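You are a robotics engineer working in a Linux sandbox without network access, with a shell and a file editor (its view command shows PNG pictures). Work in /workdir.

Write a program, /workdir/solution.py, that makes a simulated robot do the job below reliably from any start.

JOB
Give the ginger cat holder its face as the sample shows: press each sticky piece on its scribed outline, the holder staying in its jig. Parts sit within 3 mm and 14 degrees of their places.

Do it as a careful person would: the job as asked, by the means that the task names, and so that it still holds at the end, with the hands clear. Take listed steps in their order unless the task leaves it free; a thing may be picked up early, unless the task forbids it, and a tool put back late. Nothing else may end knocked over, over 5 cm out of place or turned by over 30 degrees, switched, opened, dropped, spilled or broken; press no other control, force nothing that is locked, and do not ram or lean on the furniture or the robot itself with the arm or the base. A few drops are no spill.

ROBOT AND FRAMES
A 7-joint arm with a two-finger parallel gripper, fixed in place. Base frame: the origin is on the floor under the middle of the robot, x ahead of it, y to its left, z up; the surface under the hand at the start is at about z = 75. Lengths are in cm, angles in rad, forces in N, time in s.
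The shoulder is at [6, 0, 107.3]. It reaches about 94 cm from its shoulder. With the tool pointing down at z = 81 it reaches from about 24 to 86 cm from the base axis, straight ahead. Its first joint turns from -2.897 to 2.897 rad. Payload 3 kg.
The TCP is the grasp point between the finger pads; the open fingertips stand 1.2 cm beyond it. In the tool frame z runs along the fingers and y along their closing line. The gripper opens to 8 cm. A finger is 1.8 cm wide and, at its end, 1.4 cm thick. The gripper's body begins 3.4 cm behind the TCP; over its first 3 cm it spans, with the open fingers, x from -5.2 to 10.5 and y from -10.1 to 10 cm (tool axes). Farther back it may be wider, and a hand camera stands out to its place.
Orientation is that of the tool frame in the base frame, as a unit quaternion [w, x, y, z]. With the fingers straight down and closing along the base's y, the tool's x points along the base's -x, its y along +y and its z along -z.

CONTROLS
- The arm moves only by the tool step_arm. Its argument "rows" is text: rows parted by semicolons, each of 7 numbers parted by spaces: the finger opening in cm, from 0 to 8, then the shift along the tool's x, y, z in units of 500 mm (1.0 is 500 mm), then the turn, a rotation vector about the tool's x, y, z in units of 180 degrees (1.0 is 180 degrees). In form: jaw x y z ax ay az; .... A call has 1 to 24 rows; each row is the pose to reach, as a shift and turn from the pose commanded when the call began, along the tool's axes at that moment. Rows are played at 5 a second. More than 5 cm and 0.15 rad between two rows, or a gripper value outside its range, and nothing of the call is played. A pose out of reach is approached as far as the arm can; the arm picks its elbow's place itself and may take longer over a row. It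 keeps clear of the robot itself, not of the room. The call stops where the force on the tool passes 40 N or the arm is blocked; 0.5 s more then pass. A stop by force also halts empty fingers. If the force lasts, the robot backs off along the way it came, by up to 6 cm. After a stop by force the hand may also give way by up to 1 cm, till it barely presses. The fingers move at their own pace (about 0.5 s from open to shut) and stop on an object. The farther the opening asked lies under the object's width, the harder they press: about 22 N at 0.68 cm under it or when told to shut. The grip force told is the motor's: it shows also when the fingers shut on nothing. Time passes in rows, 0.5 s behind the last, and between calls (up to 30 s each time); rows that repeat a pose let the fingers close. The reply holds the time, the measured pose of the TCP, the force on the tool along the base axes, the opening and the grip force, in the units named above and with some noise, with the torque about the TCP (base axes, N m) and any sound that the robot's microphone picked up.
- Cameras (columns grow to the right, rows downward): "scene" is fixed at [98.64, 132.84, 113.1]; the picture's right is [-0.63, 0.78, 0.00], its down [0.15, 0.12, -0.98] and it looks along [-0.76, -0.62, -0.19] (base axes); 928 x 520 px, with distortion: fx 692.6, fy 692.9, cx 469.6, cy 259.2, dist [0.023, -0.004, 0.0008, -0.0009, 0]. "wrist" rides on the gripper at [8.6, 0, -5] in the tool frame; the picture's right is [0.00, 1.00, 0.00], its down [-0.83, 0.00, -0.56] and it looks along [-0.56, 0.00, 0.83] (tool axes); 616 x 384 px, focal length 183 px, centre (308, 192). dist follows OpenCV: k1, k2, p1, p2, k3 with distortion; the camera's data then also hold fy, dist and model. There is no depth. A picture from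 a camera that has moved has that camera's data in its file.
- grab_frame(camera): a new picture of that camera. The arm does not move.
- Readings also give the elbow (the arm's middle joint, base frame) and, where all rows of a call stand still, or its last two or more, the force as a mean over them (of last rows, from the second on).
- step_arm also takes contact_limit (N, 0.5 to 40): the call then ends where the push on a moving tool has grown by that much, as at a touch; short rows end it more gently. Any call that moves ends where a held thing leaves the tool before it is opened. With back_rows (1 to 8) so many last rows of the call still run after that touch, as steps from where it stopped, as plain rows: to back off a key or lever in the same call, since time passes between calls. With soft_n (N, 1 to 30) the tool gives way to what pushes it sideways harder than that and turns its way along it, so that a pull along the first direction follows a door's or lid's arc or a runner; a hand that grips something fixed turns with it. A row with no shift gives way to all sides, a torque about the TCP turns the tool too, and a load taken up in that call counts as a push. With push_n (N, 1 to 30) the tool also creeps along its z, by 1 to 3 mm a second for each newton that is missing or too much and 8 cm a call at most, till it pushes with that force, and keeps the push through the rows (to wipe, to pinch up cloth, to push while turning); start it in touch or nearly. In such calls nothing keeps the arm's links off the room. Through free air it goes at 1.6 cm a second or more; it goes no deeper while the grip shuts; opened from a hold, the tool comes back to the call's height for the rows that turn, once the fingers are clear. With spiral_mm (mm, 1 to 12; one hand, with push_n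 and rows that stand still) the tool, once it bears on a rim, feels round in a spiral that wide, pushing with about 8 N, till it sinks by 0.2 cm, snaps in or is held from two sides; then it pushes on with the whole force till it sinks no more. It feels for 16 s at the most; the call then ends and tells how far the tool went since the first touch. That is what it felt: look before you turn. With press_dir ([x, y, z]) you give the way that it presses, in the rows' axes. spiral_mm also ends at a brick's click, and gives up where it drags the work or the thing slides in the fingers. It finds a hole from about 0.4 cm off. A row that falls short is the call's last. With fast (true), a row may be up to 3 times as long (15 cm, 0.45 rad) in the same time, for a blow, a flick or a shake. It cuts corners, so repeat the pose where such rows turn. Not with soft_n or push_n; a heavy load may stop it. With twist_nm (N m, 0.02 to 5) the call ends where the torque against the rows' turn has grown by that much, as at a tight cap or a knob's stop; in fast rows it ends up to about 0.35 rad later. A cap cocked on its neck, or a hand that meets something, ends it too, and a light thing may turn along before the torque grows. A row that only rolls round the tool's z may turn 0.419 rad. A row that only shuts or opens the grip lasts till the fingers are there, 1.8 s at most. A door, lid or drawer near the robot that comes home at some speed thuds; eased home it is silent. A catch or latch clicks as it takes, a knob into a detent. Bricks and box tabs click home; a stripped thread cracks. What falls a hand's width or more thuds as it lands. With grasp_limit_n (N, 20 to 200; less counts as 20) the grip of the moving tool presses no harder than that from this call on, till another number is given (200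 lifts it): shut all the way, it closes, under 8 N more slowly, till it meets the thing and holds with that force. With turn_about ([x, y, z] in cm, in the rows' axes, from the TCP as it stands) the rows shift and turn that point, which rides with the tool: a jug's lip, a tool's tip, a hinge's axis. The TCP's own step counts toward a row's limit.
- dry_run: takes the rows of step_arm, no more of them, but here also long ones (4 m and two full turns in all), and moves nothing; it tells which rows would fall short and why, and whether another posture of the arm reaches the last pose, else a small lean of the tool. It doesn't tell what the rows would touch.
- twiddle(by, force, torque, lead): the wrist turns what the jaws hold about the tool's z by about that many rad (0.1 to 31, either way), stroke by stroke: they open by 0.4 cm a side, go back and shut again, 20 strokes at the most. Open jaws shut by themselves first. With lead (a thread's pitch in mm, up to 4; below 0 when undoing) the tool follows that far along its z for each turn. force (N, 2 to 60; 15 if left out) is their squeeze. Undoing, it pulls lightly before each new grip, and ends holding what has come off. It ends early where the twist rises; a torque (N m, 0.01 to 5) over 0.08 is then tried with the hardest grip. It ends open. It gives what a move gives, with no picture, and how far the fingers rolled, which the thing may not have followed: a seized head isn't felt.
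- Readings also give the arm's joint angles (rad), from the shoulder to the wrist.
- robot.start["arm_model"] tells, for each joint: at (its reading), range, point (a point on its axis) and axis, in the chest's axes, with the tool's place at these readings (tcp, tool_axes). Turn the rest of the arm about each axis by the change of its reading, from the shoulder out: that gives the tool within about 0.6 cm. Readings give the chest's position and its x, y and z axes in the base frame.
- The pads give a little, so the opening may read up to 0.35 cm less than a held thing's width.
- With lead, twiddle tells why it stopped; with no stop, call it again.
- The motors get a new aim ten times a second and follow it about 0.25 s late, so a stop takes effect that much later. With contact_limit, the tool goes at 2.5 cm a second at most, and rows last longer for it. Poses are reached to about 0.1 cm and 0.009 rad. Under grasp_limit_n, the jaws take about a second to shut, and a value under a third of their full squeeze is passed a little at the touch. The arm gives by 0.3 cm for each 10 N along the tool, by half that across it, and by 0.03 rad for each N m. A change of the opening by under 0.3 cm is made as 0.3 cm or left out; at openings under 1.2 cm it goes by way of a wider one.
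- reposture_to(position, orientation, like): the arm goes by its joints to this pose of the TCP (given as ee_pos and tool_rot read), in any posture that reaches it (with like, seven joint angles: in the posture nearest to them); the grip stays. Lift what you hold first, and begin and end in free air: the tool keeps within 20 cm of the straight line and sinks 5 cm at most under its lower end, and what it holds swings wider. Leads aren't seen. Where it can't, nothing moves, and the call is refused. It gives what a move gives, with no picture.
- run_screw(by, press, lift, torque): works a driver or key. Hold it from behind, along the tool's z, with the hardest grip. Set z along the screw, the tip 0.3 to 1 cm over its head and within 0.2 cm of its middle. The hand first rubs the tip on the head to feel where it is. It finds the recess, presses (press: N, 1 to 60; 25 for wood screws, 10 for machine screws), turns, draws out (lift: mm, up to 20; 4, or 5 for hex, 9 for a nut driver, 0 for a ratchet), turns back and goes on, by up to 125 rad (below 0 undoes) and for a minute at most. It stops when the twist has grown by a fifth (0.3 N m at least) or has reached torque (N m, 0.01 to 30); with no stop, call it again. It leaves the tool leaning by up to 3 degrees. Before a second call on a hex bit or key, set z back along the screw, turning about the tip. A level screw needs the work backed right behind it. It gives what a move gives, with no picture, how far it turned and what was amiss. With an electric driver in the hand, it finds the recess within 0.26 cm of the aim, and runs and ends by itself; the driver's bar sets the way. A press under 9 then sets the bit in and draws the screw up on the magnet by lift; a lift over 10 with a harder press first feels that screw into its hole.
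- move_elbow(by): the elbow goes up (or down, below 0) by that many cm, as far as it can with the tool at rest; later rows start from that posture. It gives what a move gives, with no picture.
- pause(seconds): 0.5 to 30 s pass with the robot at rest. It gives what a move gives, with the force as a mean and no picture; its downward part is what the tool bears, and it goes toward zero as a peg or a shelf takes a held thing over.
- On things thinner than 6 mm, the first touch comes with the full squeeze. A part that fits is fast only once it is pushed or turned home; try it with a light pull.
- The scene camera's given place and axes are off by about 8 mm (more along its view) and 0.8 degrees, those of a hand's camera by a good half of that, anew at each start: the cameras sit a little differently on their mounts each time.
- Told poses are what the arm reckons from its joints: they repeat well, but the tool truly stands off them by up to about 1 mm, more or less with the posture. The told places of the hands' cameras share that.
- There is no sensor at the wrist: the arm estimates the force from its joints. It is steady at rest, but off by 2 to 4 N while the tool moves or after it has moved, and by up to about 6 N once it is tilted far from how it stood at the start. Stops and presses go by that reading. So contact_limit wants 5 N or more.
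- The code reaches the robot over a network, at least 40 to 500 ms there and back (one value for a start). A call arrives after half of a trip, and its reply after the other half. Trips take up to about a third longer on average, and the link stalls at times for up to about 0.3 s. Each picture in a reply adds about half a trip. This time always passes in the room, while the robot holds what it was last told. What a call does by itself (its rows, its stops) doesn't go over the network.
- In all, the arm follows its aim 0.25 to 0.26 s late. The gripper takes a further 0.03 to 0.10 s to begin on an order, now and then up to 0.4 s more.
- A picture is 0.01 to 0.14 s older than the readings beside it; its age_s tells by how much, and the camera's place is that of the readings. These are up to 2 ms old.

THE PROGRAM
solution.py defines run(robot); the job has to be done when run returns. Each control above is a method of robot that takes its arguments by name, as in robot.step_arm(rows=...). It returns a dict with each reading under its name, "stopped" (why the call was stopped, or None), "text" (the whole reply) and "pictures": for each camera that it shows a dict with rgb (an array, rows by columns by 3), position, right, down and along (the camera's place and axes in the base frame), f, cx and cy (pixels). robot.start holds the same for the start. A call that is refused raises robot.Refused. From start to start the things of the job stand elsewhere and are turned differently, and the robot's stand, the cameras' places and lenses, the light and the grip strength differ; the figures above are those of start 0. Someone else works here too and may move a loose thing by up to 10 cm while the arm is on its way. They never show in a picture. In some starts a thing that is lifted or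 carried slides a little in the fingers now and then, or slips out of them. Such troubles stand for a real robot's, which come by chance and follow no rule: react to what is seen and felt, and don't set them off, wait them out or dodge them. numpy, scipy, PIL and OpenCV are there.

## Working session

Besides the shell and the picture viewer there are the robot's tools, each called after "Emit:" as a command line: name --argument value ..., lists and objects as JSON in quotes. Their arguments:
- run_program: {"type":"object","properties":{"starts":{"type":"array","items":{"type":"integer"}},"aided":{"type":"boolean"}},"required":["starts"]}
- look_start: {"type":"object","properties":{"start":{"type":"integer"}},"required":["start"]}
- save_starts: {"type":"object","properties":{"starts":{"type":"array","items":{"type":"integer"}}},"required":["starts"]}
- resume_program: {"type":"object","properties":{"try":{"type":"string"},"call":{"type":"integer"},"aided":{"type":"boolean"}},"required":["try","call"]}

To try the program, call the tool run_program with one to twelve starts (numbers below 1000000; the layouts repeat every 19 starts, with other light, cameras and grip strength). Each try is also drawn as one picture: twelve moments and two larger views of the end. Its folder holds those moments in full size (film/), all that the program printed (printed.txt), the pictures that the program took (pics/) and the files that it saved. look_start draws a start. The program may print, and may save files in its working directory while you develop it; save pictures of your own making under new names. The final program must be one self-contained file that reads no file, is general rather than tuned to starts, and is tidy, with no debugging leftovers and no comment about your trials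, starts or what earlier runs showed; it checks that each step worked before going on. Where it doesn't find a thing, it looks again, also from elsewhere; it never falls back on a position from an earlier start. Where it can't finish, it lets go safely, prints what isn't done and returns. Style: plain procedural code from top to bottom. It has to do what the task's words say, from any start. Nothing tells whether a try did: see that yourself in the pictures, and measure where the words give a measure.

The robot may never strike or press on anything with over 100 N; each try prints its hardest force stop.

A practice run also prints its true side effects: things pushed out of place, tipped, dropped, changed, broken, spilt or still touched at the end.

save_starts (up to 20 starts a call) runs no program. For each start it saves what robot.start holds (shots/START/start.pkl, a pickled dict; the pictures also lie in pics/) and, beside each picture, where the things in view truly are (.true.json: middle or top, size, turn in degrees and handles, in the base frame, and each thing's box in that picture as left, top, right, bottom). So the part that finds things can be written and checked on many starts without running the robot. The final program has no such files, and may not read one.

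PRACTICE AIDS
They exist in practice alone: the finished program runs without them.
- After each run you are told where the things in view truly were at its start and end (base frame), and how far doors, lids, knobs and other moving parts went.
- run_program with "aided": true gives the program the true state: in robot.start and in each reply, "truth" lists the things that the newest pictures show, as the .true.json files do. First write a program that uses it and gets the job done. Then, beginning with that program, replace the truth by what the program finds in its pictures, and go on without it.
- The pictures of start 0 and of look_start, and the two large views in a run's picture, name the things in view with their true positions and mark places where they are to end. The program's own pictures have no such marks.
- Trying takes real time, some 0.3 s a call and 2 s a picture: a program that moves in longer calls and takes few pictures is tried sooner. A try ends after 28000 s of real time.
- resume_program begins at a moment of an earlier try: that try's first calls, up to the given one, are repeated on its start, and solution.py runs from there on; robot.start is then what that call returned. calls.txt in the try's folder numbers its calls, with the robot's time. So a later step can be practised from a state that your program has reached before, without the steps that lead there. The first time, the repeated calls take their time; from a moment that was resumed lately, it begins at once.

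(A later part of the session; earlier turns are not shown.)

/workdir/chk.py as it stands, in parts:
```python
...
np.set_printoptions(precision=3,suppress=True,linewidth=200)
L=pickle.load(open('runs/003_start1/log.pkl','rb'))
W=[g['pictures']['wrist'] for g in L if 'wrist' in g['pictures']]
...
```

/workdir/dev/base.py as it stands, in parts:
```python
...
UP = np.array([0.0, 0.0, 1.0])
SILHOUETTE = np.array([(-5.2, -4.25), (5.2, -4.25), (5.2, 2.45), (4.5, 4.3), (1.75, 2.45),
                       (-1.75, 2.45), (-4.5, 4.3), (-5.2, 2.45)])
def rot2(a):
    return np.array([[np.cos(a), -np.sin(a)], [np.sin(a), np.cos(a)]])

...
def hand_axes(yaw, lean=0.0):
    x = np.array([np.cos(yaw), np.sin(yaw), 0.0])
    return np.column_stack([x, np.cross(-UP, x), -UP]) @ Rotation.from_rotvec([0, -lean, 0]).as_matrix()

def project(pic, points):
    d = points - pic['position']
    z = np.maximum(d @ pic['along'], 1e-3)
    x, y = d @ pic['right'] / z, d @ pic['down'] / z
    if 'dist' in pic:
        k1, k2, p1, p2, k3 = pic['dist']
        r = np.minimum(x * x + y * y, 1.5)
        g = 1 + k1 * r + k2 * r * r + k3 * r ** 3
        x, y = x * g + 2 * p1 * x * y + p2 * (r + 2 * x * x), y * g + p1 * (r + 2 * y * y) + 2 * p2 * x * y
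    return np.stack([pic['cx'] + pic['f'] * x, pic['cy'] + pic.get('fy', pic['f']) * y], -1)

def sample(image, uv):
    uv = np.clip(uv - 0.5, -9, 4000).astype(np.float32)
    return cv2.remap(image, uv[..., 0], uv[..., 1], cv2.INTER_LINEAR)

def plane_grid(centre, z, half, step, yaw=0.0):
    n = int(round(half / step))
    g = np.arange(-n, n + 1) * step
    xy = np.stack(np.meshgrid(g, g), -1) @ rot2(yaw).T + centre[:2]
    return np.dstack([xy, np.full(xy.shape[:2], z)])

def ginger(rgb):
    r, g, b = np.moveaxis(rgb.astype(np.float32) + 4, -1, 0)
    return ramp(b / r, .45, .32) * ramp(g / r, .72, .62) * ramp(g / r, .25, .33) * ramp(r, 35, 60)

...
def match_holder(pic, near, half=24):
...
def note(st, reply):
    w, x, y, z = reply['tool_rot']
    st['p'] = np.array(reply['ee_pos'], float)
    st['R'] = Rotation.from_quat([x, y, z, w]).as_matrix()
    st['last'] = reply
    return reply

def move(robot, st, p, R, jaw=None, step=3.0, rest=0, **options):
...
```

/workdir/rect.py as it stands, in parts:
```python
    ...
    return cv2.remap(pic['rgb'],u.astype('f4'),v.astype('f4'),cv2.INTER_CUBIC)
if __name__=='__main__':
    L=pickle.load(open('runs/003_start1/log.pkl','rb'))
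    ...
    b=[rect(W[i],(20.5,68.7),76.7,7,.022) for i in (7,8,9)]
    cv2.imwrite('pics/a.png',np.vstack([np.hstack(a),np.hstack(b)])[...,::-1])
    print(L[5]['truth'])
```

Emit:
run_program --starts '[0,3,7,13]' --aided true

```text
start 0: the program ran to its end; ended at 36 s after 30 calls; force stops 0; side effects: none; picture: runs/004_start0/film.png
truly, at the start (base frame, cm): nose patch middle [23.0, 70.0, 76.6], turned -5.0 degrees; eye patch middle [19.4, 70.3, 76.6], turned -5.0 degrees; eye patch middle [26.6, 69.7, 76.6], turned -5.0 degrees; ear patch middle [20.8, 65.6, 76.6], turned -5.0 degrees; ear patch middle [25.6, 65.2, 76.6], turned -5.0 degrees; cream whisker middle [18.5, 60.2, 76.6], turned 85.0 degrees; cream whisker middle [22.1, 59.9, 76.6], turned 85.0 degrees; cream whisker middle [25.7, 59.6, 76.6], turned 85.0 degrees; cream whisker middle [29.3, 59.2, 76.6], turned 85.0 degrees; ginger cat holder middle [7.2, 60.9, 76.0], turned 0.0 degrees; patch rest middle [24.3, 64.3, 75.7], turned -5.0 degrees; steel jig plate middle [7.2, 61.0, 75.5], turned 0.0 degrees; sample middle [-6.2, 60.2, 79.9], turned 0.0 degrees
truly, at the end (base frame, cm): nose patch middle [23.0, 70.0, 76.6], turned -5.0 degrees; eye patch middle [19.4, 70.3, 76.6], turned -5.0 degrees; eye patch middle [26.6, 69.7, 76.6], turned -5.0 degrees; ear patch middle [20.8, 65.6, 76.6], turned -5.0 degrees; ear patch middle [25.6, 65.2, 76.6], turned -5.0 degrees; cream whisker middle [22.1, 59.9, 76.6], turned 85.0 degrees; cream whisker middle [25.7, 59.6, 76.6], turned 85.0 degrees; cream whisker middle [29.3, 59.2, 76.6], turned 85.0 degrees; patch rest middle [24.3, 64.3, 75.7], turned -5.0 degrees; double-sided tape roll middle [30.5, 85.2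, 76.2], turned 180.0 degrees; leather patch middle [10.6, 73.7, 75.4], turned -164.0 degrees; leather patch middle [10.6, 73.7, 75.2], turned -163.0 degrees; leather patch middle [10.4, 73.7, 75.6], turned -165.0 degrees; leather patch middle [10.2, 73.8, 75.3], turned -166.0 degrees; ruler middle [16.1, 91.0, 75.1], turned 129.0 degrees; steel jig plate middle [7.2, 61.0, 75.5], turned 0.0 degrees
holder 0.91542256 [ 7.2 61. ] 0.0
c0 [ 0.01  0.04 -0.02] None
c1 [0.05 0.01 0.04] None
c2 [-0.   -0.04 -0.02] None
c3 [ 0.02 -0.05 -0.03] None
c4 [0.01 0.01 0.  ] None
c5 [0.01 0.07 0.04] None
r0 [-0.06 -0.01 -0.02] None
r1 [ 0.02 -0.02  0.02] None
r2 [-0.02  0.03 -0.08] None

start 3: the program ran to its end; ended at 38 s after 30 calls; force stops 0; side effects: none; picture: runs/004_start3/film.png
truly, at the start (base frame, cm): nose patch middle [17.8, 64.7, 76.6], turned 0.0 degrees; eye patch middle [14.2, 64.8, 76.6], turned 0.0 degrees; eye patch middle [21.4, 64.8, 76.6], turned 0.0 degrees; ear patch middle [16.0, 60.2, 76.6], turned 0.0 degrees; ear patch middle [20.8, 60.2, 76.6], turned 0.0 degrees; cream whisker middle [14.2, 54.6, 76.6], turned 90.0 degrees; cream whisker middle [17.8, 54.6, 76.6], turned 90.0 degrees; cream whisker middle [21.4, 54.6, 76.6], turned 90.0 degrees; cream whisker middle [25.0, 54.6, 76.6], turned 90.0 degrees; sample middle [-11.2, 55.2, 79.9], turned 0.0 degrees; brown whisker middle [-20.4, 59.4, 75.6], turned 164.0 degrees; brown whisker middle [-25.4, 58.8, 75.6], turned 28.0 degrees; brown nose middle [-23.0, 60.1, 75.5], turned -174.0 degrees; brown cat holder middle [-23.0, 59.4, 75.3], turned -174.0 degrees; brown whisker middle [-20.6, 61.3, 75.6], turned 28.0 degrees; rivet press ram middle [-35.0, 69.0,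 89.5], slid to -0.0 (shut 0.0, open 2.6)
truly, at the end (base frame, cm): nose patch middle [17.8, 64.7, 76.6], turned 0.0 degrees; eye patch middle [14.2, 64.8, 76.6], turned 0.0 degrees; eye patch middle [21.4, 64.8, 76.6], turned 0.0 degrees; ear patch middle [16.0, 60.2, 76.6], turned 0.0 degrees; ear patch middle [20.8, 60.2, 76.6], turned 0.0 degrees; cream whisker middle [17.8, 54.6, 76.6], turned 90.0 degrees; cream whisker middle [21.4, 54.6, 76.6], turned 90.0 degrees; cream whisker middle [25.0, 54.6, 76.6], turned 90.0 degrees; patch rest middle [19.6, 59.2, 75.7], turned 0.0 degrees; double-sided tape roll middle [25.5, 80.2, 76.2], turned 180.0 degrees; leather patch middle [5.6, 68.7, 75.4], turned -164.0 degrees; leather patch middle [5.6, 68.7, 75.2], turned -163.0 degrees; leather patch middle [5.4, 68.7, 75.6], turned -165.0 degrees; leather patch middle [5.2, 68.8, 75.3], turned -166.0 degrees; ruler middle [11.1, 86.0, 75.1], turned 129.0 degrees; steel jig plate middle [2.2, 56.0, 75.5], turned 0.0 degrees
truly, parts that move: rivet press ram slides from 0 (shut) to 26 (open) mm: -0 at the start, -0 to -0 on the way, -0 at the end
holder 0.9154393 [ 2.  56.6] 0.0
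c0 [ 0.06 -0.    0.01] None
c1 [-0.03  0.02 -0.02] None
c2 [0.03 0.01 0.05] None
c3 [ 0.03 -0.1   0.  ] None
c4 [-0.04 -0.01  0.01] None
c5 [0.01 0.07 0.06] None
r0 [ 0.02 -0.02 -0.04] None
r1 [ 0.   -0.02  0.01] None
r2 [ 0.08 -0.03 -0.04] None

start 7: the program ran to its end; ended at 36 s after 30 calls; force stops 0; side effects: none; picture: runs/004_start7/film.png
truly, at the start (base frame, cm): nose patch middle [63.3, 44.0, 76.6], turned -53.0 degrees; eye patch middle [61.2, 46.9, 76.6], turned -53.0 degrees; eye patch middle [65.5, 41.1, 76.6], turned -53.0 degrees; ear patch middle [58.6, 42.7, 76.6], turned -53.0 degrees; ear patch middle [61.5, 38.8, 76.6], turned -53.0 degrees; cream whisker middle [53.1, 40.8, 76.6], turned 37.0 degrees; cream whisker middle [55.2, 37.9, 76.6], turned 37.0 degrees; cream whisker middle [57.4, 35.0, 76.6], turned 37.0 degrees; cream whisker middle [59.5, 32.1, 76.6], turned 37.0 degrees
truly, at the end (base frame, cm): nose patch middle [63.3, 44.0, 76.6], turned -53.0 degrees; eye patch middle [61.2, 46.9, 76.6], turned -53.0 degrees; eye patch middle [65.5, 41.1, 76.6], turned -53.0 degrees; ear patch middle [58.6, 42.7, 76.6], turned -53.0 degrees; ear patch middle [61.5, 38.8, 76.6], turned -53.0 degrees; cream whisker middle [53.1, 40.8, 76.6], turned 37.0 degrees; cream whisker middle [55.2, 37.9, 76.6], turned 37.0 degrees; cream whisker middle [57.4, 35.0, 76.6], turned 37.0 degrees; cream whisker middle [59.5, 32.1, 76.6], turned 37.0 degrees; patch rest middle [60.0, 39.2, 75.7], turned -53.0 degrees; double-sided tape roll middle [78.2, 49.4, 76.2], turned 135.0 degrees; leather patch middle [56.0, 55.3, 75.4], turned 151.0 degrees; leather patch middle [56.0, 55.3, 75.2], turned 152.0 degrees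; leather patch middle [55.9, 55.4, 75.6], turned 150.0 degrees; leather patch middle [55.8, 55.6, 75.3], turned 149.0 degrees; leather patch middle [55.8, 55.5, 75.1], turned 150.0 degrees
holder 0.90337086 [45.2 48.6] 316.0
c0 [ 0.12 -0.05 -0.02] None
c1 [-0.03  0.06  0.07] None
c2 [-0.04 -0.01 -0.01] None
c3 [-0.01 -0.03 -0.01] None
c4 [0.04 0.02 0.02] None
c5 [ 0.02 -0.03 -0.06] None
r0 [0.   0.01 0.02] None
r1 [-0.   -0.04 -0.02] None
r2 [ 0.03  0.04 -0.03] None

start 13: the program ran to its end; ended at 46 s after 30 calls; force stops 0; side effects: none; picture: runs/004_start13/film.png
truly, at the start (base frame, cm): nose patch middle [67.2, -13.2, 76.6], turned -93.0 degrees; eye patch middle [67.4, -9.6, 76.6], turned -93.0 degrees; eye patch middle [67.1, -16.8, 76.6], turned -93.0 degrees; ear patch middle [62.7, -11.2, 76.6], turned -93.0 degrees; ear patch middle [62.5, -16.0, 76.6], turned -93.0 degrees; cream whisker middle [57.3, -9.1, 76.6], turned -3.0 degrees; cream whisker middle [57.1, -12.7, 76.6], turned -3.0 degrees; cream whisker middle [56.9, -16.3, 76.6], turned -3.0 degrees; cream whisker middle [56.7, -19.9, 76.6], turned -3.0 degrees
truly, at the end (base frame, cm): nose patch middle [67.2, -13.2, 76.6], turned -93.0 degrees; eye patch middle [67.4, -9.6, 76.6], turned -93.0 degrees; eye patch middle [67.1, -16.8, 76.6], turned -93.0 degrees; ear patch middle [62.7, -11.2, 76.6], turned -93.0 degrees; ear patch middle [62.5, -16.0, 76.6], turned -93.0 degrees; cream whisker middle [57.3, -9.1, 76.6], turned -3.0 degrees; cream whisker middle [57.1, -12.7, 76.6], turned -3.0 degrees; cream whisker middle [56.9, -16.3, 76.6], turned -3.0 degrees; cream whisker middle [56.7, -19.9, 76.6], turned -3.0 degrees; patch rest middle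 [61.6, -14.7, 75.7], turned -93.0 degrees; double-sided tape roll middle [80.2, -20.4, 76.2], turned 90.0 degrees; leather patch middle [68.7, -0.5, 75.4], turned 106.0 degrees; leather patch middle [68.7, -0.5, 75.2], turned 107.0 degrees; leather patch middle [68.7, -0.4, 75.6], turned 105.0 degrees; leather patch middle [68.8, -0.1, 75.3], turned 104.0 degrees; ruler middle [86.0, -6.1, 75.1], turned 39.0 degrees
holder 0.91180736 [55.6  3. ] 272.0
c0 [ 0.04  0.06 -0.04] None
c1 [ 0.03 -0.01 -0.03] None
c2 [-0.04  0.03 -0.06] None
c3 [ 0.   -0.02  0.04] None
c4 [-0.   -0.05 -0.02] None
c5 [-0.06  0.03  0.11] None
r0 [ 0.08 -0.09 -0.16] None
r1 [-0.01  0.05  0.01] None
r2 [-0.    0.03 -0.07] None
```

```bash
cd /workdir; cat > dev/cal.py <<'E'
import sys,pickle,glob
sys.path.insert(0,'dev')
from base import *
np.set_printoptions(precision=3,suppress=True,linewidth=200)
def contour(corners,radius,step=0.03):
    corners=np.array(corners,float);n=len(corners);pts=[];nor=[]
    if n==1:
        a=np.arange(0,2*np.pi,step/radius);u=np.c_[np.cos(a),np.sin(a)];return corners+radius*u,u
    for i in range(n):
        a,b,c=corners[i],corners[(i+1)%n],corners[(i+2)%n]
        h0=np.arctan2(*(b-a)[::-1])-np.pi/2;h1=np.arctan2(*(c-b)[::-1])-np.pi/2
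        m=int(np.linalg.norm(b-a)/step)
        for t in (np.arange(m)+.5)/m:
            u=np.array([np.cos(h0),np.sin(h0)]);pts.append(a+t*(b-a)+radius*u);nor.append(u)
        sweep=(h1-h0)%(2*np.pi);m=max(1,int(sweep*radius/step))
        for h in h0+sweep*(np.arange(m)+.5)/m:
            u=np.array([np.cos(h),np.sin(h)]);pts.append(b+radius*u);nor.append(u)
    return np.array(pts),np.array(nor)
SH={'eye':([(0,0)],.62),'whisker':([(-1.17,0),(1.17,0)],.2),'ear':([(-.76,-.42),(.76,-.42),(0,.84)],.05),'nose':([(-.42,.24),(0,-.44),(.42,.24)],.14)}
FACE=[('nose',0,-1.25,0),('eye',-1.77,.68,0),('eye',1.77,.68,0),('ear',-3.87,2.56,14),('ear',3.87,2.56,-14),('whisker',-2.98,-1.1,-10),('whisker',2.98,-1.1,10),('whisker',-2.8,-2.8,13),('whisker',2.8,-2.8,-13)]
def fixed(pic,m):
    A=np.column_stack([pic['right'],pic['down'],pic['along']])
    B=A@Rotation.from_rotvec(m[3:6]).as_matrix()
    T=A@Rotation.from_rotvec([0,0,0]).as_matrix()
    return dict(pic,position=pic['position']+A@m[:3],right=B[:,0],down=B[:,1],along=B[:,2])
def lines(pic):
    v=np.log(pic['rgb'][...,0].astype('f4')+8)
    d=cv2.morphologyEx(cv2.GaussianBlur(v,(0,0),.6),cv2.MORPH_BLACKHAT,np.ones((5,5),'u1'))
    return np.minimum(d,.25)
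def measure(pic,dark,kind,c,z,yaw,reach):
    step=.03;n=int(1.7/step)
    im=sample(dark,project(pic,plane_grid(c,z,n*step+reach,step,yaw)))
    t=np.zeros((2*n+1,2*n+1),'f4');P=contour(*SH[kind])[0]
    cv2.polylines(t,[np.int32((P/step+n)*16)],True,1,1,cv2.LINE_8,4)
    t=cv2.GaussianBlur(t,(0,0),1.8);t=t-cv2.GaussianBlur(t,(0,0),4)
    s=cv2.matchTemplate(im,t,cv2.TM_CCORR)/np.sum(t*t)
    j,i=np.unravel_index(s[1:-1,1:-1].argmax(),(s.shape[0]-2,s.shape[1]-2));j+=1;i+=1
    sub=lambda a,b,c:np.clip(.5*(a-c)/(a-2*b+c-1e-9),-1,1)
    off=(np.array([i+sub(*s[j,i-1:i+2]),j+sub(*s[j-1:j+2,i])])-(s.shape[0]-1)/2)*step
    return c+rot2(yaw)@off,s[j,i]
def fit_holder(pic,c,yaw,z):
    g=ginger(pic['rgb']);g=cv2.GaussianBlur(g,(0,0),1)
    P,N=contour(SILHOUETTE,0.01,.1)
    def cost(v):
        R=rot2(v[2]);a=(P*v[3]-.12*N)@R.T+v[:2];b=(P*v[3]+.12*N)@R.T+v[:2]
        f=lambda q:sample(g,project(pic,np.c_[q,np.full(len(q),z)])[None]).mean()
        return f(b)-f(a)
    x0=np.array([*c,yaw,1]);r=minimize(cost,x0,method='Nelder-Mead',options=dict(initial_simplex=np.vstack([x0,x0+np.diag([.2,.2,.04,.03])]),xatol=1e-3,fatol=1e-4))
    return r.x,-r.fun
def calibrate(pics,c,yaw):
    m=np.zeros(6);z=76.2;D=[lines(p) for p in pics]
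    loc=np.array([f[1:3] for f in FACE])
    for it in range(3):
        obs=[]
        for k,(p,d) in enumerate(zip(pics,D)):
            q=fixed(p,m)
            if it==0:
                _,c1,y1=match_holder(q,c,10);v,s=fit_holder(q,c1,y1,z);yaw=v[2]
                pts=loc*v[3]@rot2(v[2]).T+v[:2];L=pts
            else: pts=L
            for j,f in enumerate(FACE):
                w,s=measure(q,d,f[0],pts[j],z,yaw+np.radians(f[3]),.3 if it==0 else .15)
                obs.append((k,j,project(q,np.array([*w,z])),s))
        def res(v):
            Q=[fixed(p,v[:6]) for p in pics];X=np.c_[v[6:].reshape(-1,2),np.full(9,z)]
            U=[project(q,X) for q in Q]
            return np.r_[np.concatenate([U[k][j]-uv for k,j,uv,s in obs]),v[:3]/.5*.3,v[3:6]/.01*.3]
        r=least_squares(res,np.r_[m,L.ravel()],loss='soft_l1',f_scale=.4);m=r.x[:6];L=r.x[6:].reshape(-1,2)
        e=res(r.x)[:-6].reshape(len(pics),9,2)
        c=L.mean(0);a=(L-c);b=loc-loc.mean(0);yaw=np.arctan2(np.sum(b[:,0]*a[:,1]-b[:,1]*a[:,0]),np.sum(a*b));c=c-rot2(yaw)@loc.mean(0)
    return m,L,c,yaw,e,np.array([o[3] for o in obs]).reshape(len(pics),9)
if __name__=='__main__':
    out=[]
    for d in sorted(glob.glob('runs/004*')):
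        log=pickle.load(open(d+'/log.pkl','rb'))
        H=[t for l in log for t in l['truth'] if t['name']=='ginger cat holder'][0]
        pics=[l['pic'] for l in log if l['tag'][0]=='c']
        m,L,c,yaw,e,s=calibrate(pics,np.array(H['centre'][:2]),np.radians(H['yaw']))
        print(d,'m',m,'c',c,np.degrees(yaw),H['centre'],H['yaw'],'rms',np.sqrt((e**2).mean((1,2))),'s',s.min(1))
        print(((L-c)@rot2(yaw)).ravel())
        off=[(l['pic']['position']-l['R']@[8.6,0,-5]-l['p']) for l in log];print('off',np.mean(off,0),np.std(off,0))
        g=plane_grid(c,76.2,6,.015,yaw)
        out.append(np.median([sample(p['rgb'],project(fixed(p,m),g)) for p in pics[2:5]],0)[::-1][100:-100])
        pickle.dump((m,c,yaw),open(d+'/cal.pkl','wb'))
    cv2.imwrite('pics/a.png',np.vstack([np.hstack(out[:2]),np.hstack(out[2:4])])[...,::-1])
E
time python3 dev/cal.py
```

```text
runs/004_start0 m [ 0.188 -0.193 -0.129  0.002 -0.006  0.   ] c [ 7.202 60.914] -0.23570544721389164 [7.2, 60.9, 76.0] 0.0 rms [0.193 0.129 0.15  0.094 0.077 0.151] s [0.439 0.568 0.421 0.566 0.25  0.204]
[-0.001 -1.298 -1.8    0.686  1.803  0.687 -3.907  2.607  3.911  2.608 -3.006 -1.117  3.004 -1.113 -2.807 -2.815  2.804 -2.815]
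off [-0.034  0.099 -0.018] [0.018 0.026 0.013]
runs/004_start13 m [-0.117  0.546 -0.473  0.008  0.     0.012] c [55.967  2.688] -90.08226033092974 [55.9, 2.8, 76.0] -90.0 rms [0.208 0.103 0.206 0.093 0.195 0.212] s [0.176 0.278 0.076 0.254 0.103 0.084]
[-0.    -1.303 -1.798  0.681  1.801  0.689 -3.904  2.603  3.907  2.606 -3.007 -1.114  2.997 -1.113 -2.795 -2.807  2.799 -2.814]
off [ 0.09  -0.095 -0.028] [0.028 0.017 0.023]
runs/004_start3 m [-0.225 -0.347 -0.064  0.007  0.002 -0.004] c [ 2.099 56.002] -0.08558390375824874 [2.2, 55.9, 76.0] 0.0 rms [0.13  0.152 0.177 0.079 0.253 0.115] s [0.154 0.254 0.166 0.247 0.102 0.048]
[ 0.001 -1.301 -1.801  0.687  1.804  0.687 -3.912  2.611  3.908  2.606 -3.    -1.115  2.997 -1.115 -2.798 -2.815  2.801 -2.814]
off [-0.074  0.047 -0.012] [0.016 0.023 0.018]
runs/004_start7 m [ 0.321 -0.631  0.385 -0.004  0.003  0.01 ] c [44.624 48.682] -45.245472282875326 [44.6, 48.6, 76.0] -45.0 rms [0.087 0.123 0.19  0.082 0.09  0.138] s [0.43  0.545 0.428 0.481 0.173 0.179]
[ 0.001 -1.298 -1.793  0.683  1.801  0.685 -3.901  2.605  3.897  2.603 -2.996 -1.115  2.994 -1.112 -2.798 -2.811  2.796 -2.811]
off [-0.088  0.072 -0.026] [0.027 0.03  0.019][ WARN:0@6.074] global loadsave.cpp:1063 imwrite_ Unsupported depth image for selected encoder is fallbacked to CV_8U.

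real	0m6.333s
user	0m6.296s
sys	0m0.244s
```

View /workdir/pics/a.png

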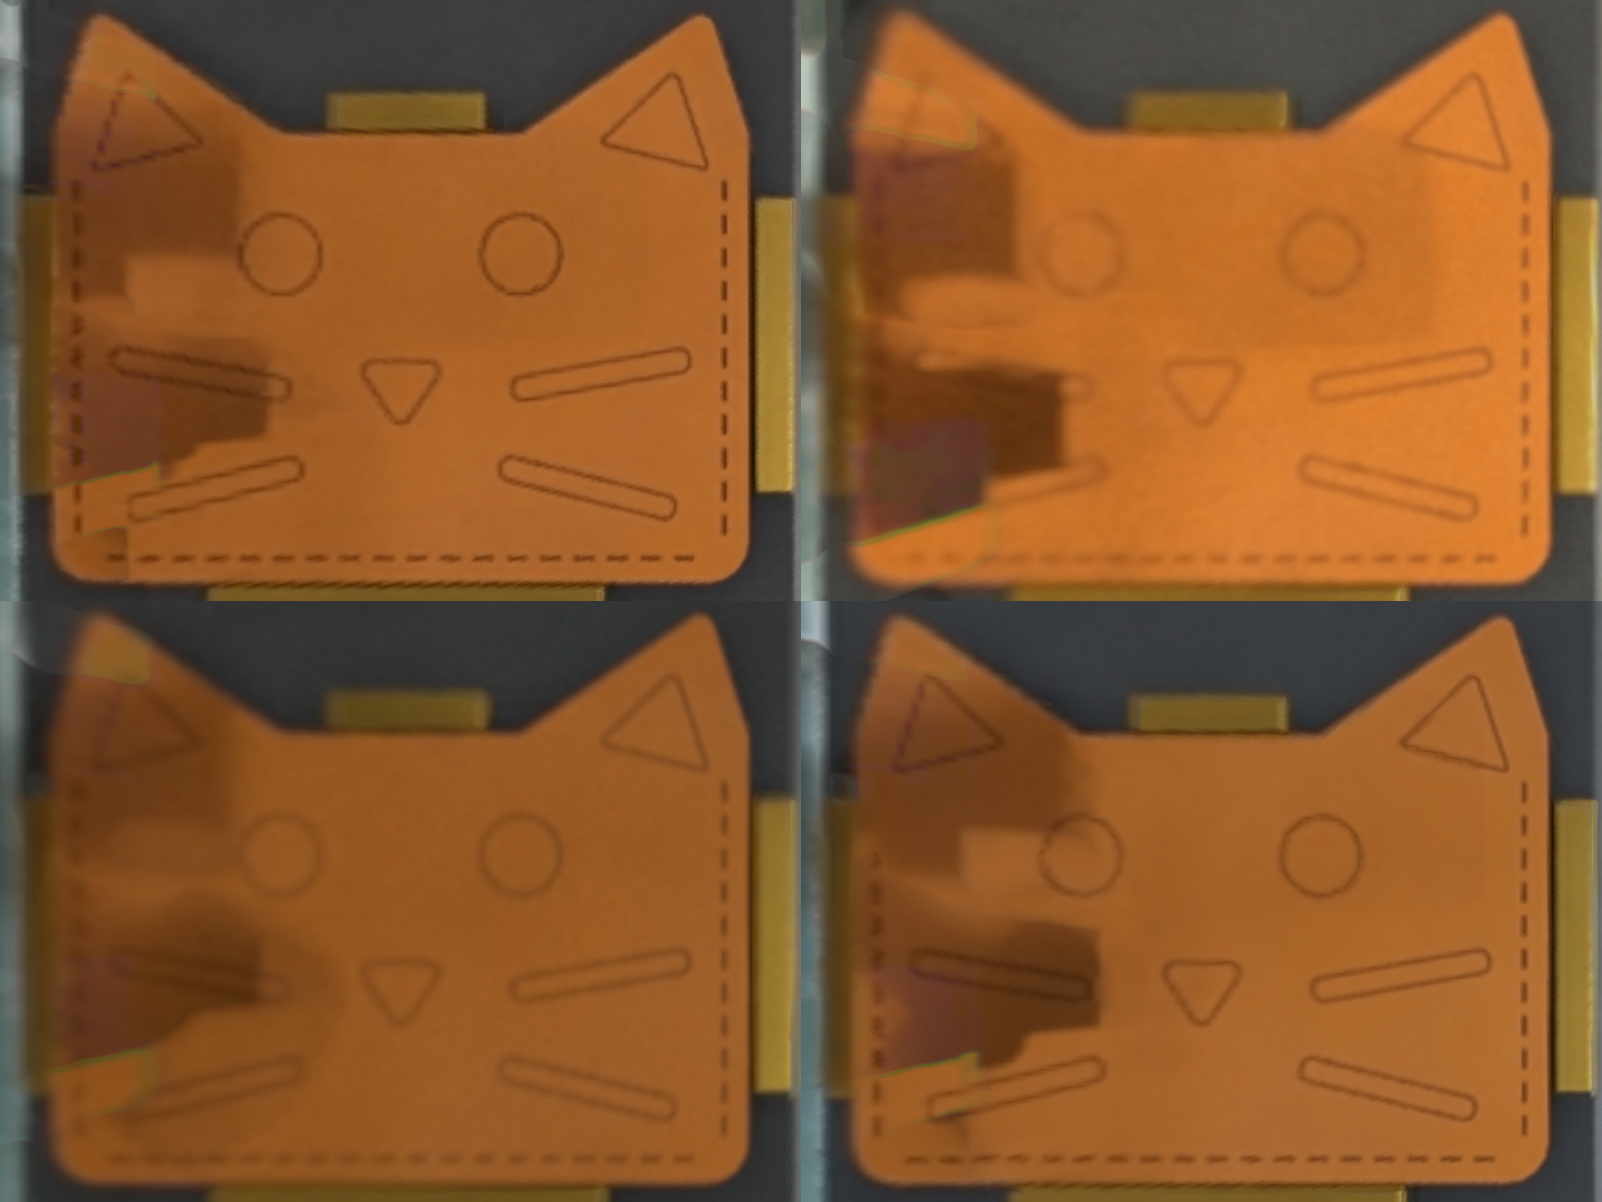

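```bash
cd /workdir; cat > dev/shapefit.py <<'E'
import sys;sys.path.insert(0,'dev')
from cal import *
V=[]
for d in ['runs/004_start0','runs/004_start7']:
    log=pickle.load(open(d+'/log.pkl','rb'));m,c,yaw=pickle.load(open(d+'/cal.pkl','rb'))
    for l in log:
        if l['tag'] in('c1','c2','c3','c4'): V.append((fixed(l['pic'],m),cv2.GaussianBlur(lines(l['pic']),(0,0),.4),c,yaw))
def score(P):
    return np.mean([sample(D,project(p,np.c_[P@rot2(yaw).T+c,np.full(len(P),76.2)])[None]).mean() for p,D,c,yaw in V])
def fit(f,x0,sc):
    x0=np.array(x0,float)
    for _ in range(3):
        r=minimize(lambda v:-score(f(v)),x0,method='Nelder-Mead',options=dict(initial_simplex=np.vstack([x0,x0+np.diag(sc)]),xatol=1e-3,fatol=1e-6));x0=r.x
    return r.x
pl=lambda P,v:P@rot2(np.radians(v[2])).T+v[:2]
print('eye',fit(lambda v:contour([(0,0)],v[2])[0]+v[:2],[1.8,.69,.62],[.02]*3))
for x in ([3,-1.115,9],[2.8,-2.815,-13]):print('wh',fit(lambda v:pl(contour([(-v[3],0),(v[3],0)],v[4])[0],v),x+[1.17,.2],[.02,.02,1,.03,.02]))
print('ear',fit(lambda v:pl(contour([(-v[3],-v[4]),(v[3],-v[4]),(0,2*v[4])],abs(v[5])+.01)[0],v),[3.9,2.6,-14,.76,.42,.05],[.02,.02,1,.03,.02,.03]))
print('nose',fit(lambda v:pl(contour([(-v[3],v[4]),(0,-2*v[4]),(v[3],v[4])],abs(v[5])+.01)[0],v),[0,-1.3,0,.42,.23,.14],[.02,.02,1,.03,.02,.03]))
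log=pickle.load(open('runs/004_start0/log.pkl','rb'))
ims=[cv2.resize(l['pic']['rgb'],None,fx=1.5,fy=1.5,interpolation=cv2.INTER_CUBIC) for l in log if l['tag'] in('c0','c1','c2','c5')]
cv2.imwrite('pics/a.png',np.vstack([np.hstack(ims[:2]),np.hstack(ims[2:])])[...,::-1])
E
python3 dev/shapefit.py
```

```text
eye [1.803 0.687 0.588]
wh [ 3.002 -1.112 10.025  1.171  0.175]
wh [  2.807  -2.813 -14.046   1.168   0.175]
ear [  3.905   2.586 -13.774   0.766   0.399   0.035]
nose [ 0.004 -1.273 -0.524  0.395  0.197  0.152]
```

View /workdir/pics/a.png

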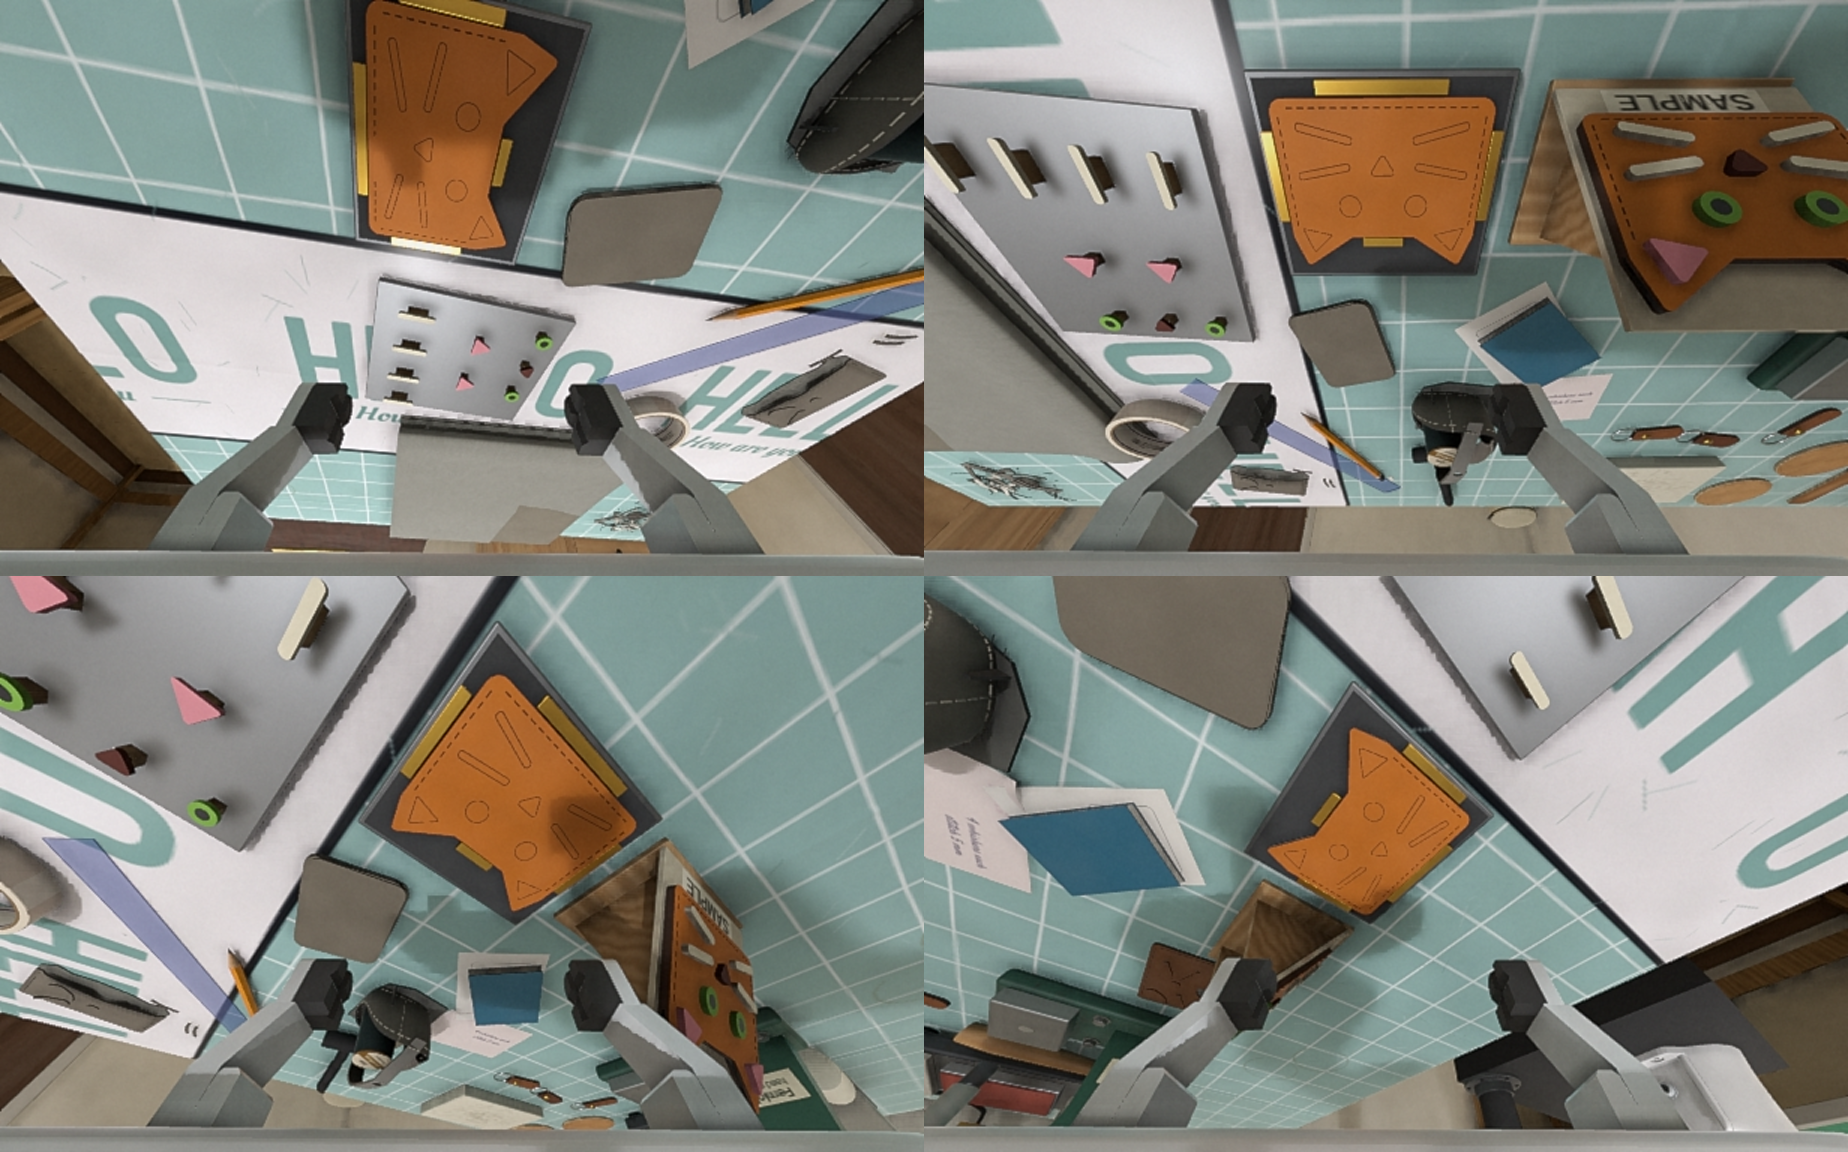

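```bash
cd /workdir; cat > dev/geo.py <<'E'
import sys;sys.path.insert(0,'dev')
from cal import *
d='runs/004_start0';log=pickle.load(open(d+'/log.pkl','rb'));m,c,yaw=pickle.load(open(d+'/cal.pkl','rb'))
p=fixed([l for l in log if l['tag']=='c1'][0]['pic'],m)
def hit(uv,x):
    r=p['along']+p['right']*(uv[0]-308)/p['f']+p['down']*(uv[1]-192)/p['f'];t=(c[0]+x-p['position'][0])/r[0];return p['position']+t*r-[*c,0]
for n,q,x in (('top',(1625,330),-7.9),('bottom',(1553,88),-7.9),('basefront',(1553,80),-7.9),('baseback',(1511,243),-7.9),('cat low corner',(1588,122),-8.2),('cat ear base',(1622,258),-8.2),('cat eartip',(1660,311),-8.85)):
    print(n,hit(((q[0]-924)/1.5,q[1]/1.5),x))
L=pickle.load(open('runs/003_start1/log.pkl','rb'))
S=[g['pictures']['scene'] for g in L if 'scene' in g['pictures']]
def box(im,pic,p,R,lo,hi,o,s,col,Rb=np.eye(3),cb=np.zeros(3)):
    V=np.array([[x,y,z] for x in(lo[0],hi[0]) for y in(lo[1],hi[1]) for z in(lo[2],hi[2])])@Rb.T+cb
    U=(project(pic,V@R.T+p)-o)*s
    for i in range(8):
        for j in range(i):
            if bin(i^j).count('1')==1: cv2.line(im,tuple(np.int32(U[i])),tuple(np.int32(U[j])),col,1,cv2.LINE_AA)
# correct the scene camera with known points
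pic=S[1]
out=[]
for pic,pp,psi,o,gap in ((S[0],[3.17,65.93,80],0,(380,190),8),(S[1],[20.46,64.67,79.5],-90,(270,260),0)):
    im=cv2.resize(pic['rgb'][o[1]:o[1]+190,o[0]:o[0]+220],None,fx=4,fy=4,interpolation=cv2.INTER_CUBIC)
    o=np.array(o)+(project(pic,np.array([21.9,74.4,76.7]))-np.array([270+(1273-780)/3,220+712/3]));print(o)
    R=hand_axes(np.radians(psi));pp=np.array(pp)
    box(im,pic,pp,R,(-5.2,-2.1,-8.6),(-2.9,2.1,-4.4),o,4,(255,0,0))
    box(im,pic,pp,R,(-2,-10,-9),(2,10,-3.4),o,4,(0,0,255))
    box(im,pic,pp,R,(-.9,gap/2,-.6),(.9,gap/2+1.4,1.2),o,4,(0,255,0))
    box(im,pic,pp,R,(-1.3,-1.3,-2.2),(1.3,1.3,0),o,4,(255,0,255),np.array([[0,1,0],[-.827,0,-.562],[-.562,0,.827]]).T,np.array([8.6,0,-5]))
    out.append(im)
cv2.imwrite('pics/a.png',np.hstack(out)[...,::-1])
E
python3 dev/geo.py
```

```text
top [-7.9    2.095 84.616]
bottom [-7.9   -4.546 75.574]
basefront [-7.9   -4.851 75.372]
baseback [-7.9    3.225 75.55 ]
cat low corner [-8.2   -3.353 78.524]
cat ear base [-8.2    0.381 82.911]
cat eartip [-8.85   1.476 84.416]
[385.237 175.899]
[275.237 245.899]
```

View /workdir/pics/a.png

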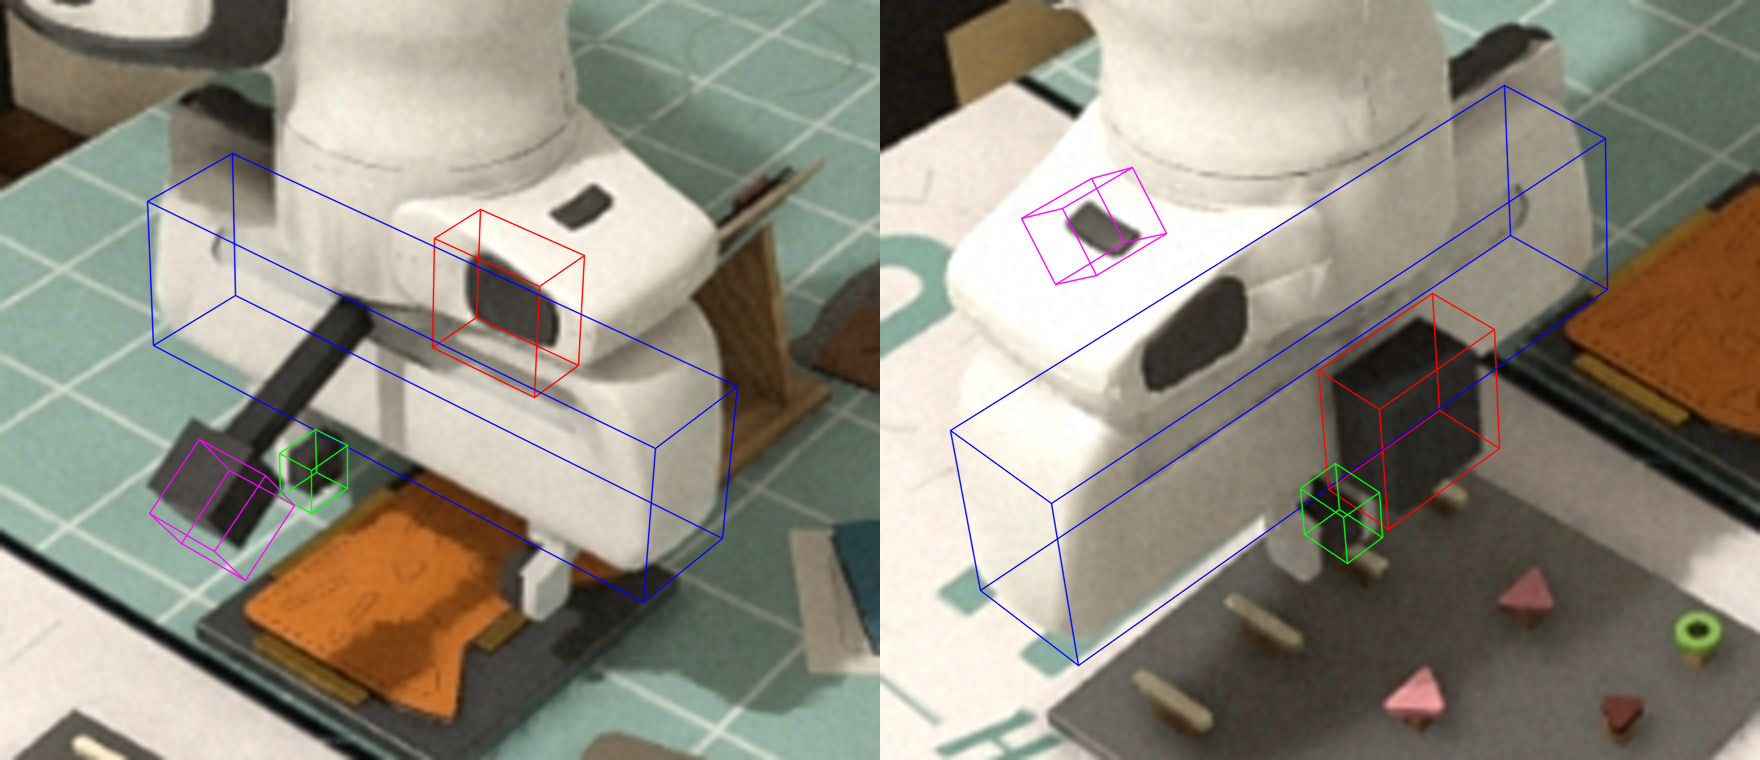

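```bash
cd /workdir
cat > dev/exp1.py <<'E'
import pickle
def run(robot):
    st={'jaw':8.0}; note(st,robot.start); log=[]
    def look(tag,cam='wrist'):
        g=robot.grab_frame(camera=cam); pic=g['pictures'][cam]
        log.append(dict(tag=tag,pic=pic,truth=g['truth'],p=st['p'],R=st['R'],gap=st['last']['finger_gap']))
        return pic
    def say(tag):
        r=st['last'];print(tag,r['clock'],r['ee_pos'],'F',r['force'],'gap',r['finger_gap'],r['grasp_force'],r['stopped'],{k:v for k,v in r.items() if 'sound' in k or 'mean' in k})
    def fine(p,R,jaw=None,step=3):
        move(robot,st,p,R,jaw,step=step,rest=1)
        if np.linalg.norm(st['p']-p)>.04: move(robot,st,p,R,rest=1)
    T=robot.start['truth']
    c=np.array([7.24,60.81]);yaw=0;off=np.array([.04,-.09])
    R=hand_axes(0)
    for name,xy in(('holder',c+[0,1.2]),('plate',np.array([29.3,65]))):
        move(robot,st,[*xy,82],R,0)
        z0=77.7 if name=='holder' else 77.0
        fine([*xy,z0],R);note(st,robot.pause(seconds=.5));say(name)
        move(robot,st,[*xy,z0-1.0],R,step=.05,contact_limit=5);say('touch')
        note(st,robot.pause(seconds=.5));say('pause')
        for k in range(2):
            note(st,robot.step_arm(rows='0 0 0 0.003 0 0 0;0 0 0 0.003 0 0 0;0 0 0 0.003 0 0 0'));say('more')
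        move(robot,st,[*xy,82],R)
    P={k:[t for t in T if t['name'].endswith(k) or t['name'].startswith(k)] for k in('ear','eye','nose','whisker')}
    # piece, outline x y yaw, extra turn, lean, corner x
    plan=[(P['ear'][0],-3.9,2.59,14,0,20,.33),(P['ear'][1],3.9,2.59,-14,0,0,.88),(P['nose'][0],0,-1.28,0,0,0,.88),(P['eye'][0],-1.8,.69,-15,0,0,.88),(P['eye'][1],1.8,.69,15,0,0,.88),
      (P['whisker'][0],-2.8,-2.815,14,-180,0,.88),(P['whisker'][1],2.8,-2.815,-14,-180,0,.88),(P['whisker'][2],-3,-1.115,-10,-180,20,-.7),(P['whisker'][3],3,-1.115,-170,-180,0,-.7)]
    for i,(t,x,y,a,ex,lean,kx) in enumerate(plan):
        w=t['size'][1];ky={'ear':.2,'nos':-.1}.get(t['name'][:3],0)
        def pose(xy,z,a,k):
            R=hand_axes(np.radians(a),np.radians(lean))
            return np.array([*(xy+rot2(np.radians(a))@k),z+.06])-R@[.88,0,1.18],R
        p,R=pose(np.array(t['centre'][:2])+off,76.4,t['yaw']+ex,[kx,0])
        move(robot,st,p+3.5*UP,R,w+1.0);look(f'{i}hover')
        fine(p+.6*UP,R);move(robot,st,p,R,step=.3,rest=1,contact_limit=6);say(f'{i} down');look(f'{i}down')
        note(st,robot.step_arm(rows='0 0 0 0 0 0 0;0 0 0 0 0 0 0;0 0 0 0 0 0 0',grasp_limit_n=20));st['jaw']=0;say('shut');look(f'{i}shut')
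        move(robot,st,st['p']+3*UP,R,step=1);say('up')
        p,R=pose(c+[x,y],76.2,a,[kx,ky])
        move(robot,st,p+3.2*UP,R,step=2);say('over');look(f'{i}over')
        fine(p+.4*UP,R,step=1);look(f'{i}low')
        move(robot,st,p-.3*UP,R,step=.06,contact_limit=6);say('set %.2f'%p[2])
        g=st['last']['finger_gap']+.4
        note(st,robot.step_arm(rows='%.2f 0 0 0 0 0 0'%g));st['jaw']=g;say('open')
        move(robot,st,p+1.5*UP,R,step=.5);say('off');look(f'{i}off')
        print('TRUE',[(t2['centre'],t2['yaw'],t2['tilt']) for t2 in log[-1]['truth'] if t2['name']==t['name'] and t2['centre'][0]<14])
        p,R=pose(c+[x,y],76.44,a,[0 if lean else .88,0])
        fine(p+.6*UP,R,0);move(robot,st,p-.6*UP,R,step=.1,contact_limit=10);say('press %.2f'%p[2])
        note(st,robot.pause(seconds=1));say('held')
        move(robot,st,p+3.2*UP,R,step=1)
    move(robot,st,[*(c+[-4,0]),84],hand_axes(0),8);look('end')
    pickle.dump(log,open('log.pkl','wb'))
E
cat dev/base.py dev/exp1.py > solution.py
```

```text
(no output)
```

Emit:
run_program --starts '[0]' --aided true

```text
start 0: the program did not end by itself; ended at 45583 s after 22296 calls; force stops 0; side effects: none; picture: runs/005_start0/film.png
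truly, at the start (base frame, cm): nose patch middle [23.0, 70.0, 76.6], turned -5.0 degrees; eye patch middle [19.4, 70.3, 76.6], turned -5.0 degrees; eye patch middle [26.6, 69.7, 76.6], turned -5.0 degrees; ear patch middle [20.8, 65.6, 76.6], turned -5.0 degrees; ear patch middle [25.6, 65.2, 76.6], turned -5.0 degrees; cream whisker middle [18.5, 60.2, 76.6], turned 85.0 degrees; cream whisker middle [22.1, 59.9, 76.6], turned 85.0 degrees; cream whisker middle [25.7, 59.6, 76.6], turned 85.0 degrees; cream whisker middle [29.3, 59.2, 76.6], turned 85.0 degrees; ginger cat holder middle [7.2, 60.9, 76.0], turned 0.0 degrees; patch rest middle [24.3, 64.3, 75.7], turned -5.0 degrees; steel jig plate middle [7.2, 61.0, 75.5], turned 0.0 degrees; sample middle [-6.2, 60.2, 79.9], turned 0.0 degrees
truly, at the end (base frame, cm): nose patch middle [23.0, 70.0, 76.6], turned -5.0 degrees; eye patch middle [19.4, 70.3, 76.6], turned -5.0 degrees; eye patch middle [26.6, 69.7, 76.6], turned -5.0 degrees; ear patch middle [20.8, 65.6, 76.6], turned -5.0 degrees; ear patch middle [25.6, 65.2, 76.6], turned -5.0 degrees; cream whisker middle [18.5, 60.2, 76.6], turned 85.0 degrees; cream whisker middle [22.1, 59.9, 76.6], turned 85.0 degrees; cream whisker middle [25.7, 59.6, 76.6], turned 85.0 degrees; cream whisker middle [29.3, 59.2, 76.6], turned 85.0 degrees; ginger cat holder middle [7.2, 60.9, 76.0], turned 0.0 degrees; steel jig plate middle [7.2, 61.0, 75.5], turned 0.0 degrees; patch rest middle [24.3, 64.3, 75.7], turned -5.0 degrees; sample middle [-6.2, 60.2, 79.9], turned 0.0 degrees; leather patch middle [10.4, 73.7, 75.6], turned -165.0 degrees; leather patch middle [10.6, 73.7, 75.4], turned -164.0 degrees; leather patch middle [10.6, 73.7, 75.2], turned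 -163.0 degrees
holder 5.9 [15.63, 47.05, 92.69] F [0.5, -0.4, -0.9] gap 0.0 17.1 None {'mean force': [0.47, -0.41, -0.9]}
```

```bash
cd /workdir; head -12 runs/005_start0/calls.txt; tail -2 runs/005_start0/calls.txt; cat runs/005_start0/printed.txt | head; ls runs/005_start0 runs/005_start0/film
```

```text
1 3.1 s step_arm
2 3.9 s step_arm
3 4.8 s step_arm
4 5.9 s pause
5 8.1 s step_arm
6 10.2 s step_arm
7 12.2 s step_arm
8 14.2 s step_arm
9 16.3 s step_arm
10 18.3 s step_arm
11 20.4 s step_arm
12 22.4 s step_arm
22295 45580.8 s step_arm
22296 45582.8 s step_arm
holder 5.9 [15.63, 47.05, 92.69] F [0.5, -0.4, -0.9] gap 0.0 17.1 None {'mean force': [0.47, -0.41, -0.9]}
runs/005_start0:
calls.txt
film
film.png
pics
printed.txt
solution.py

runs/005_start0/film:
00_0s.png
01_587s.png
02_2519s.png
03_4677s.png
04_7821s.png
05_11802s.png
06_16061s.png
07_24219s.png
08_28251s.png
09_32954s.png
10_40464s.png
11_45583s.png
```

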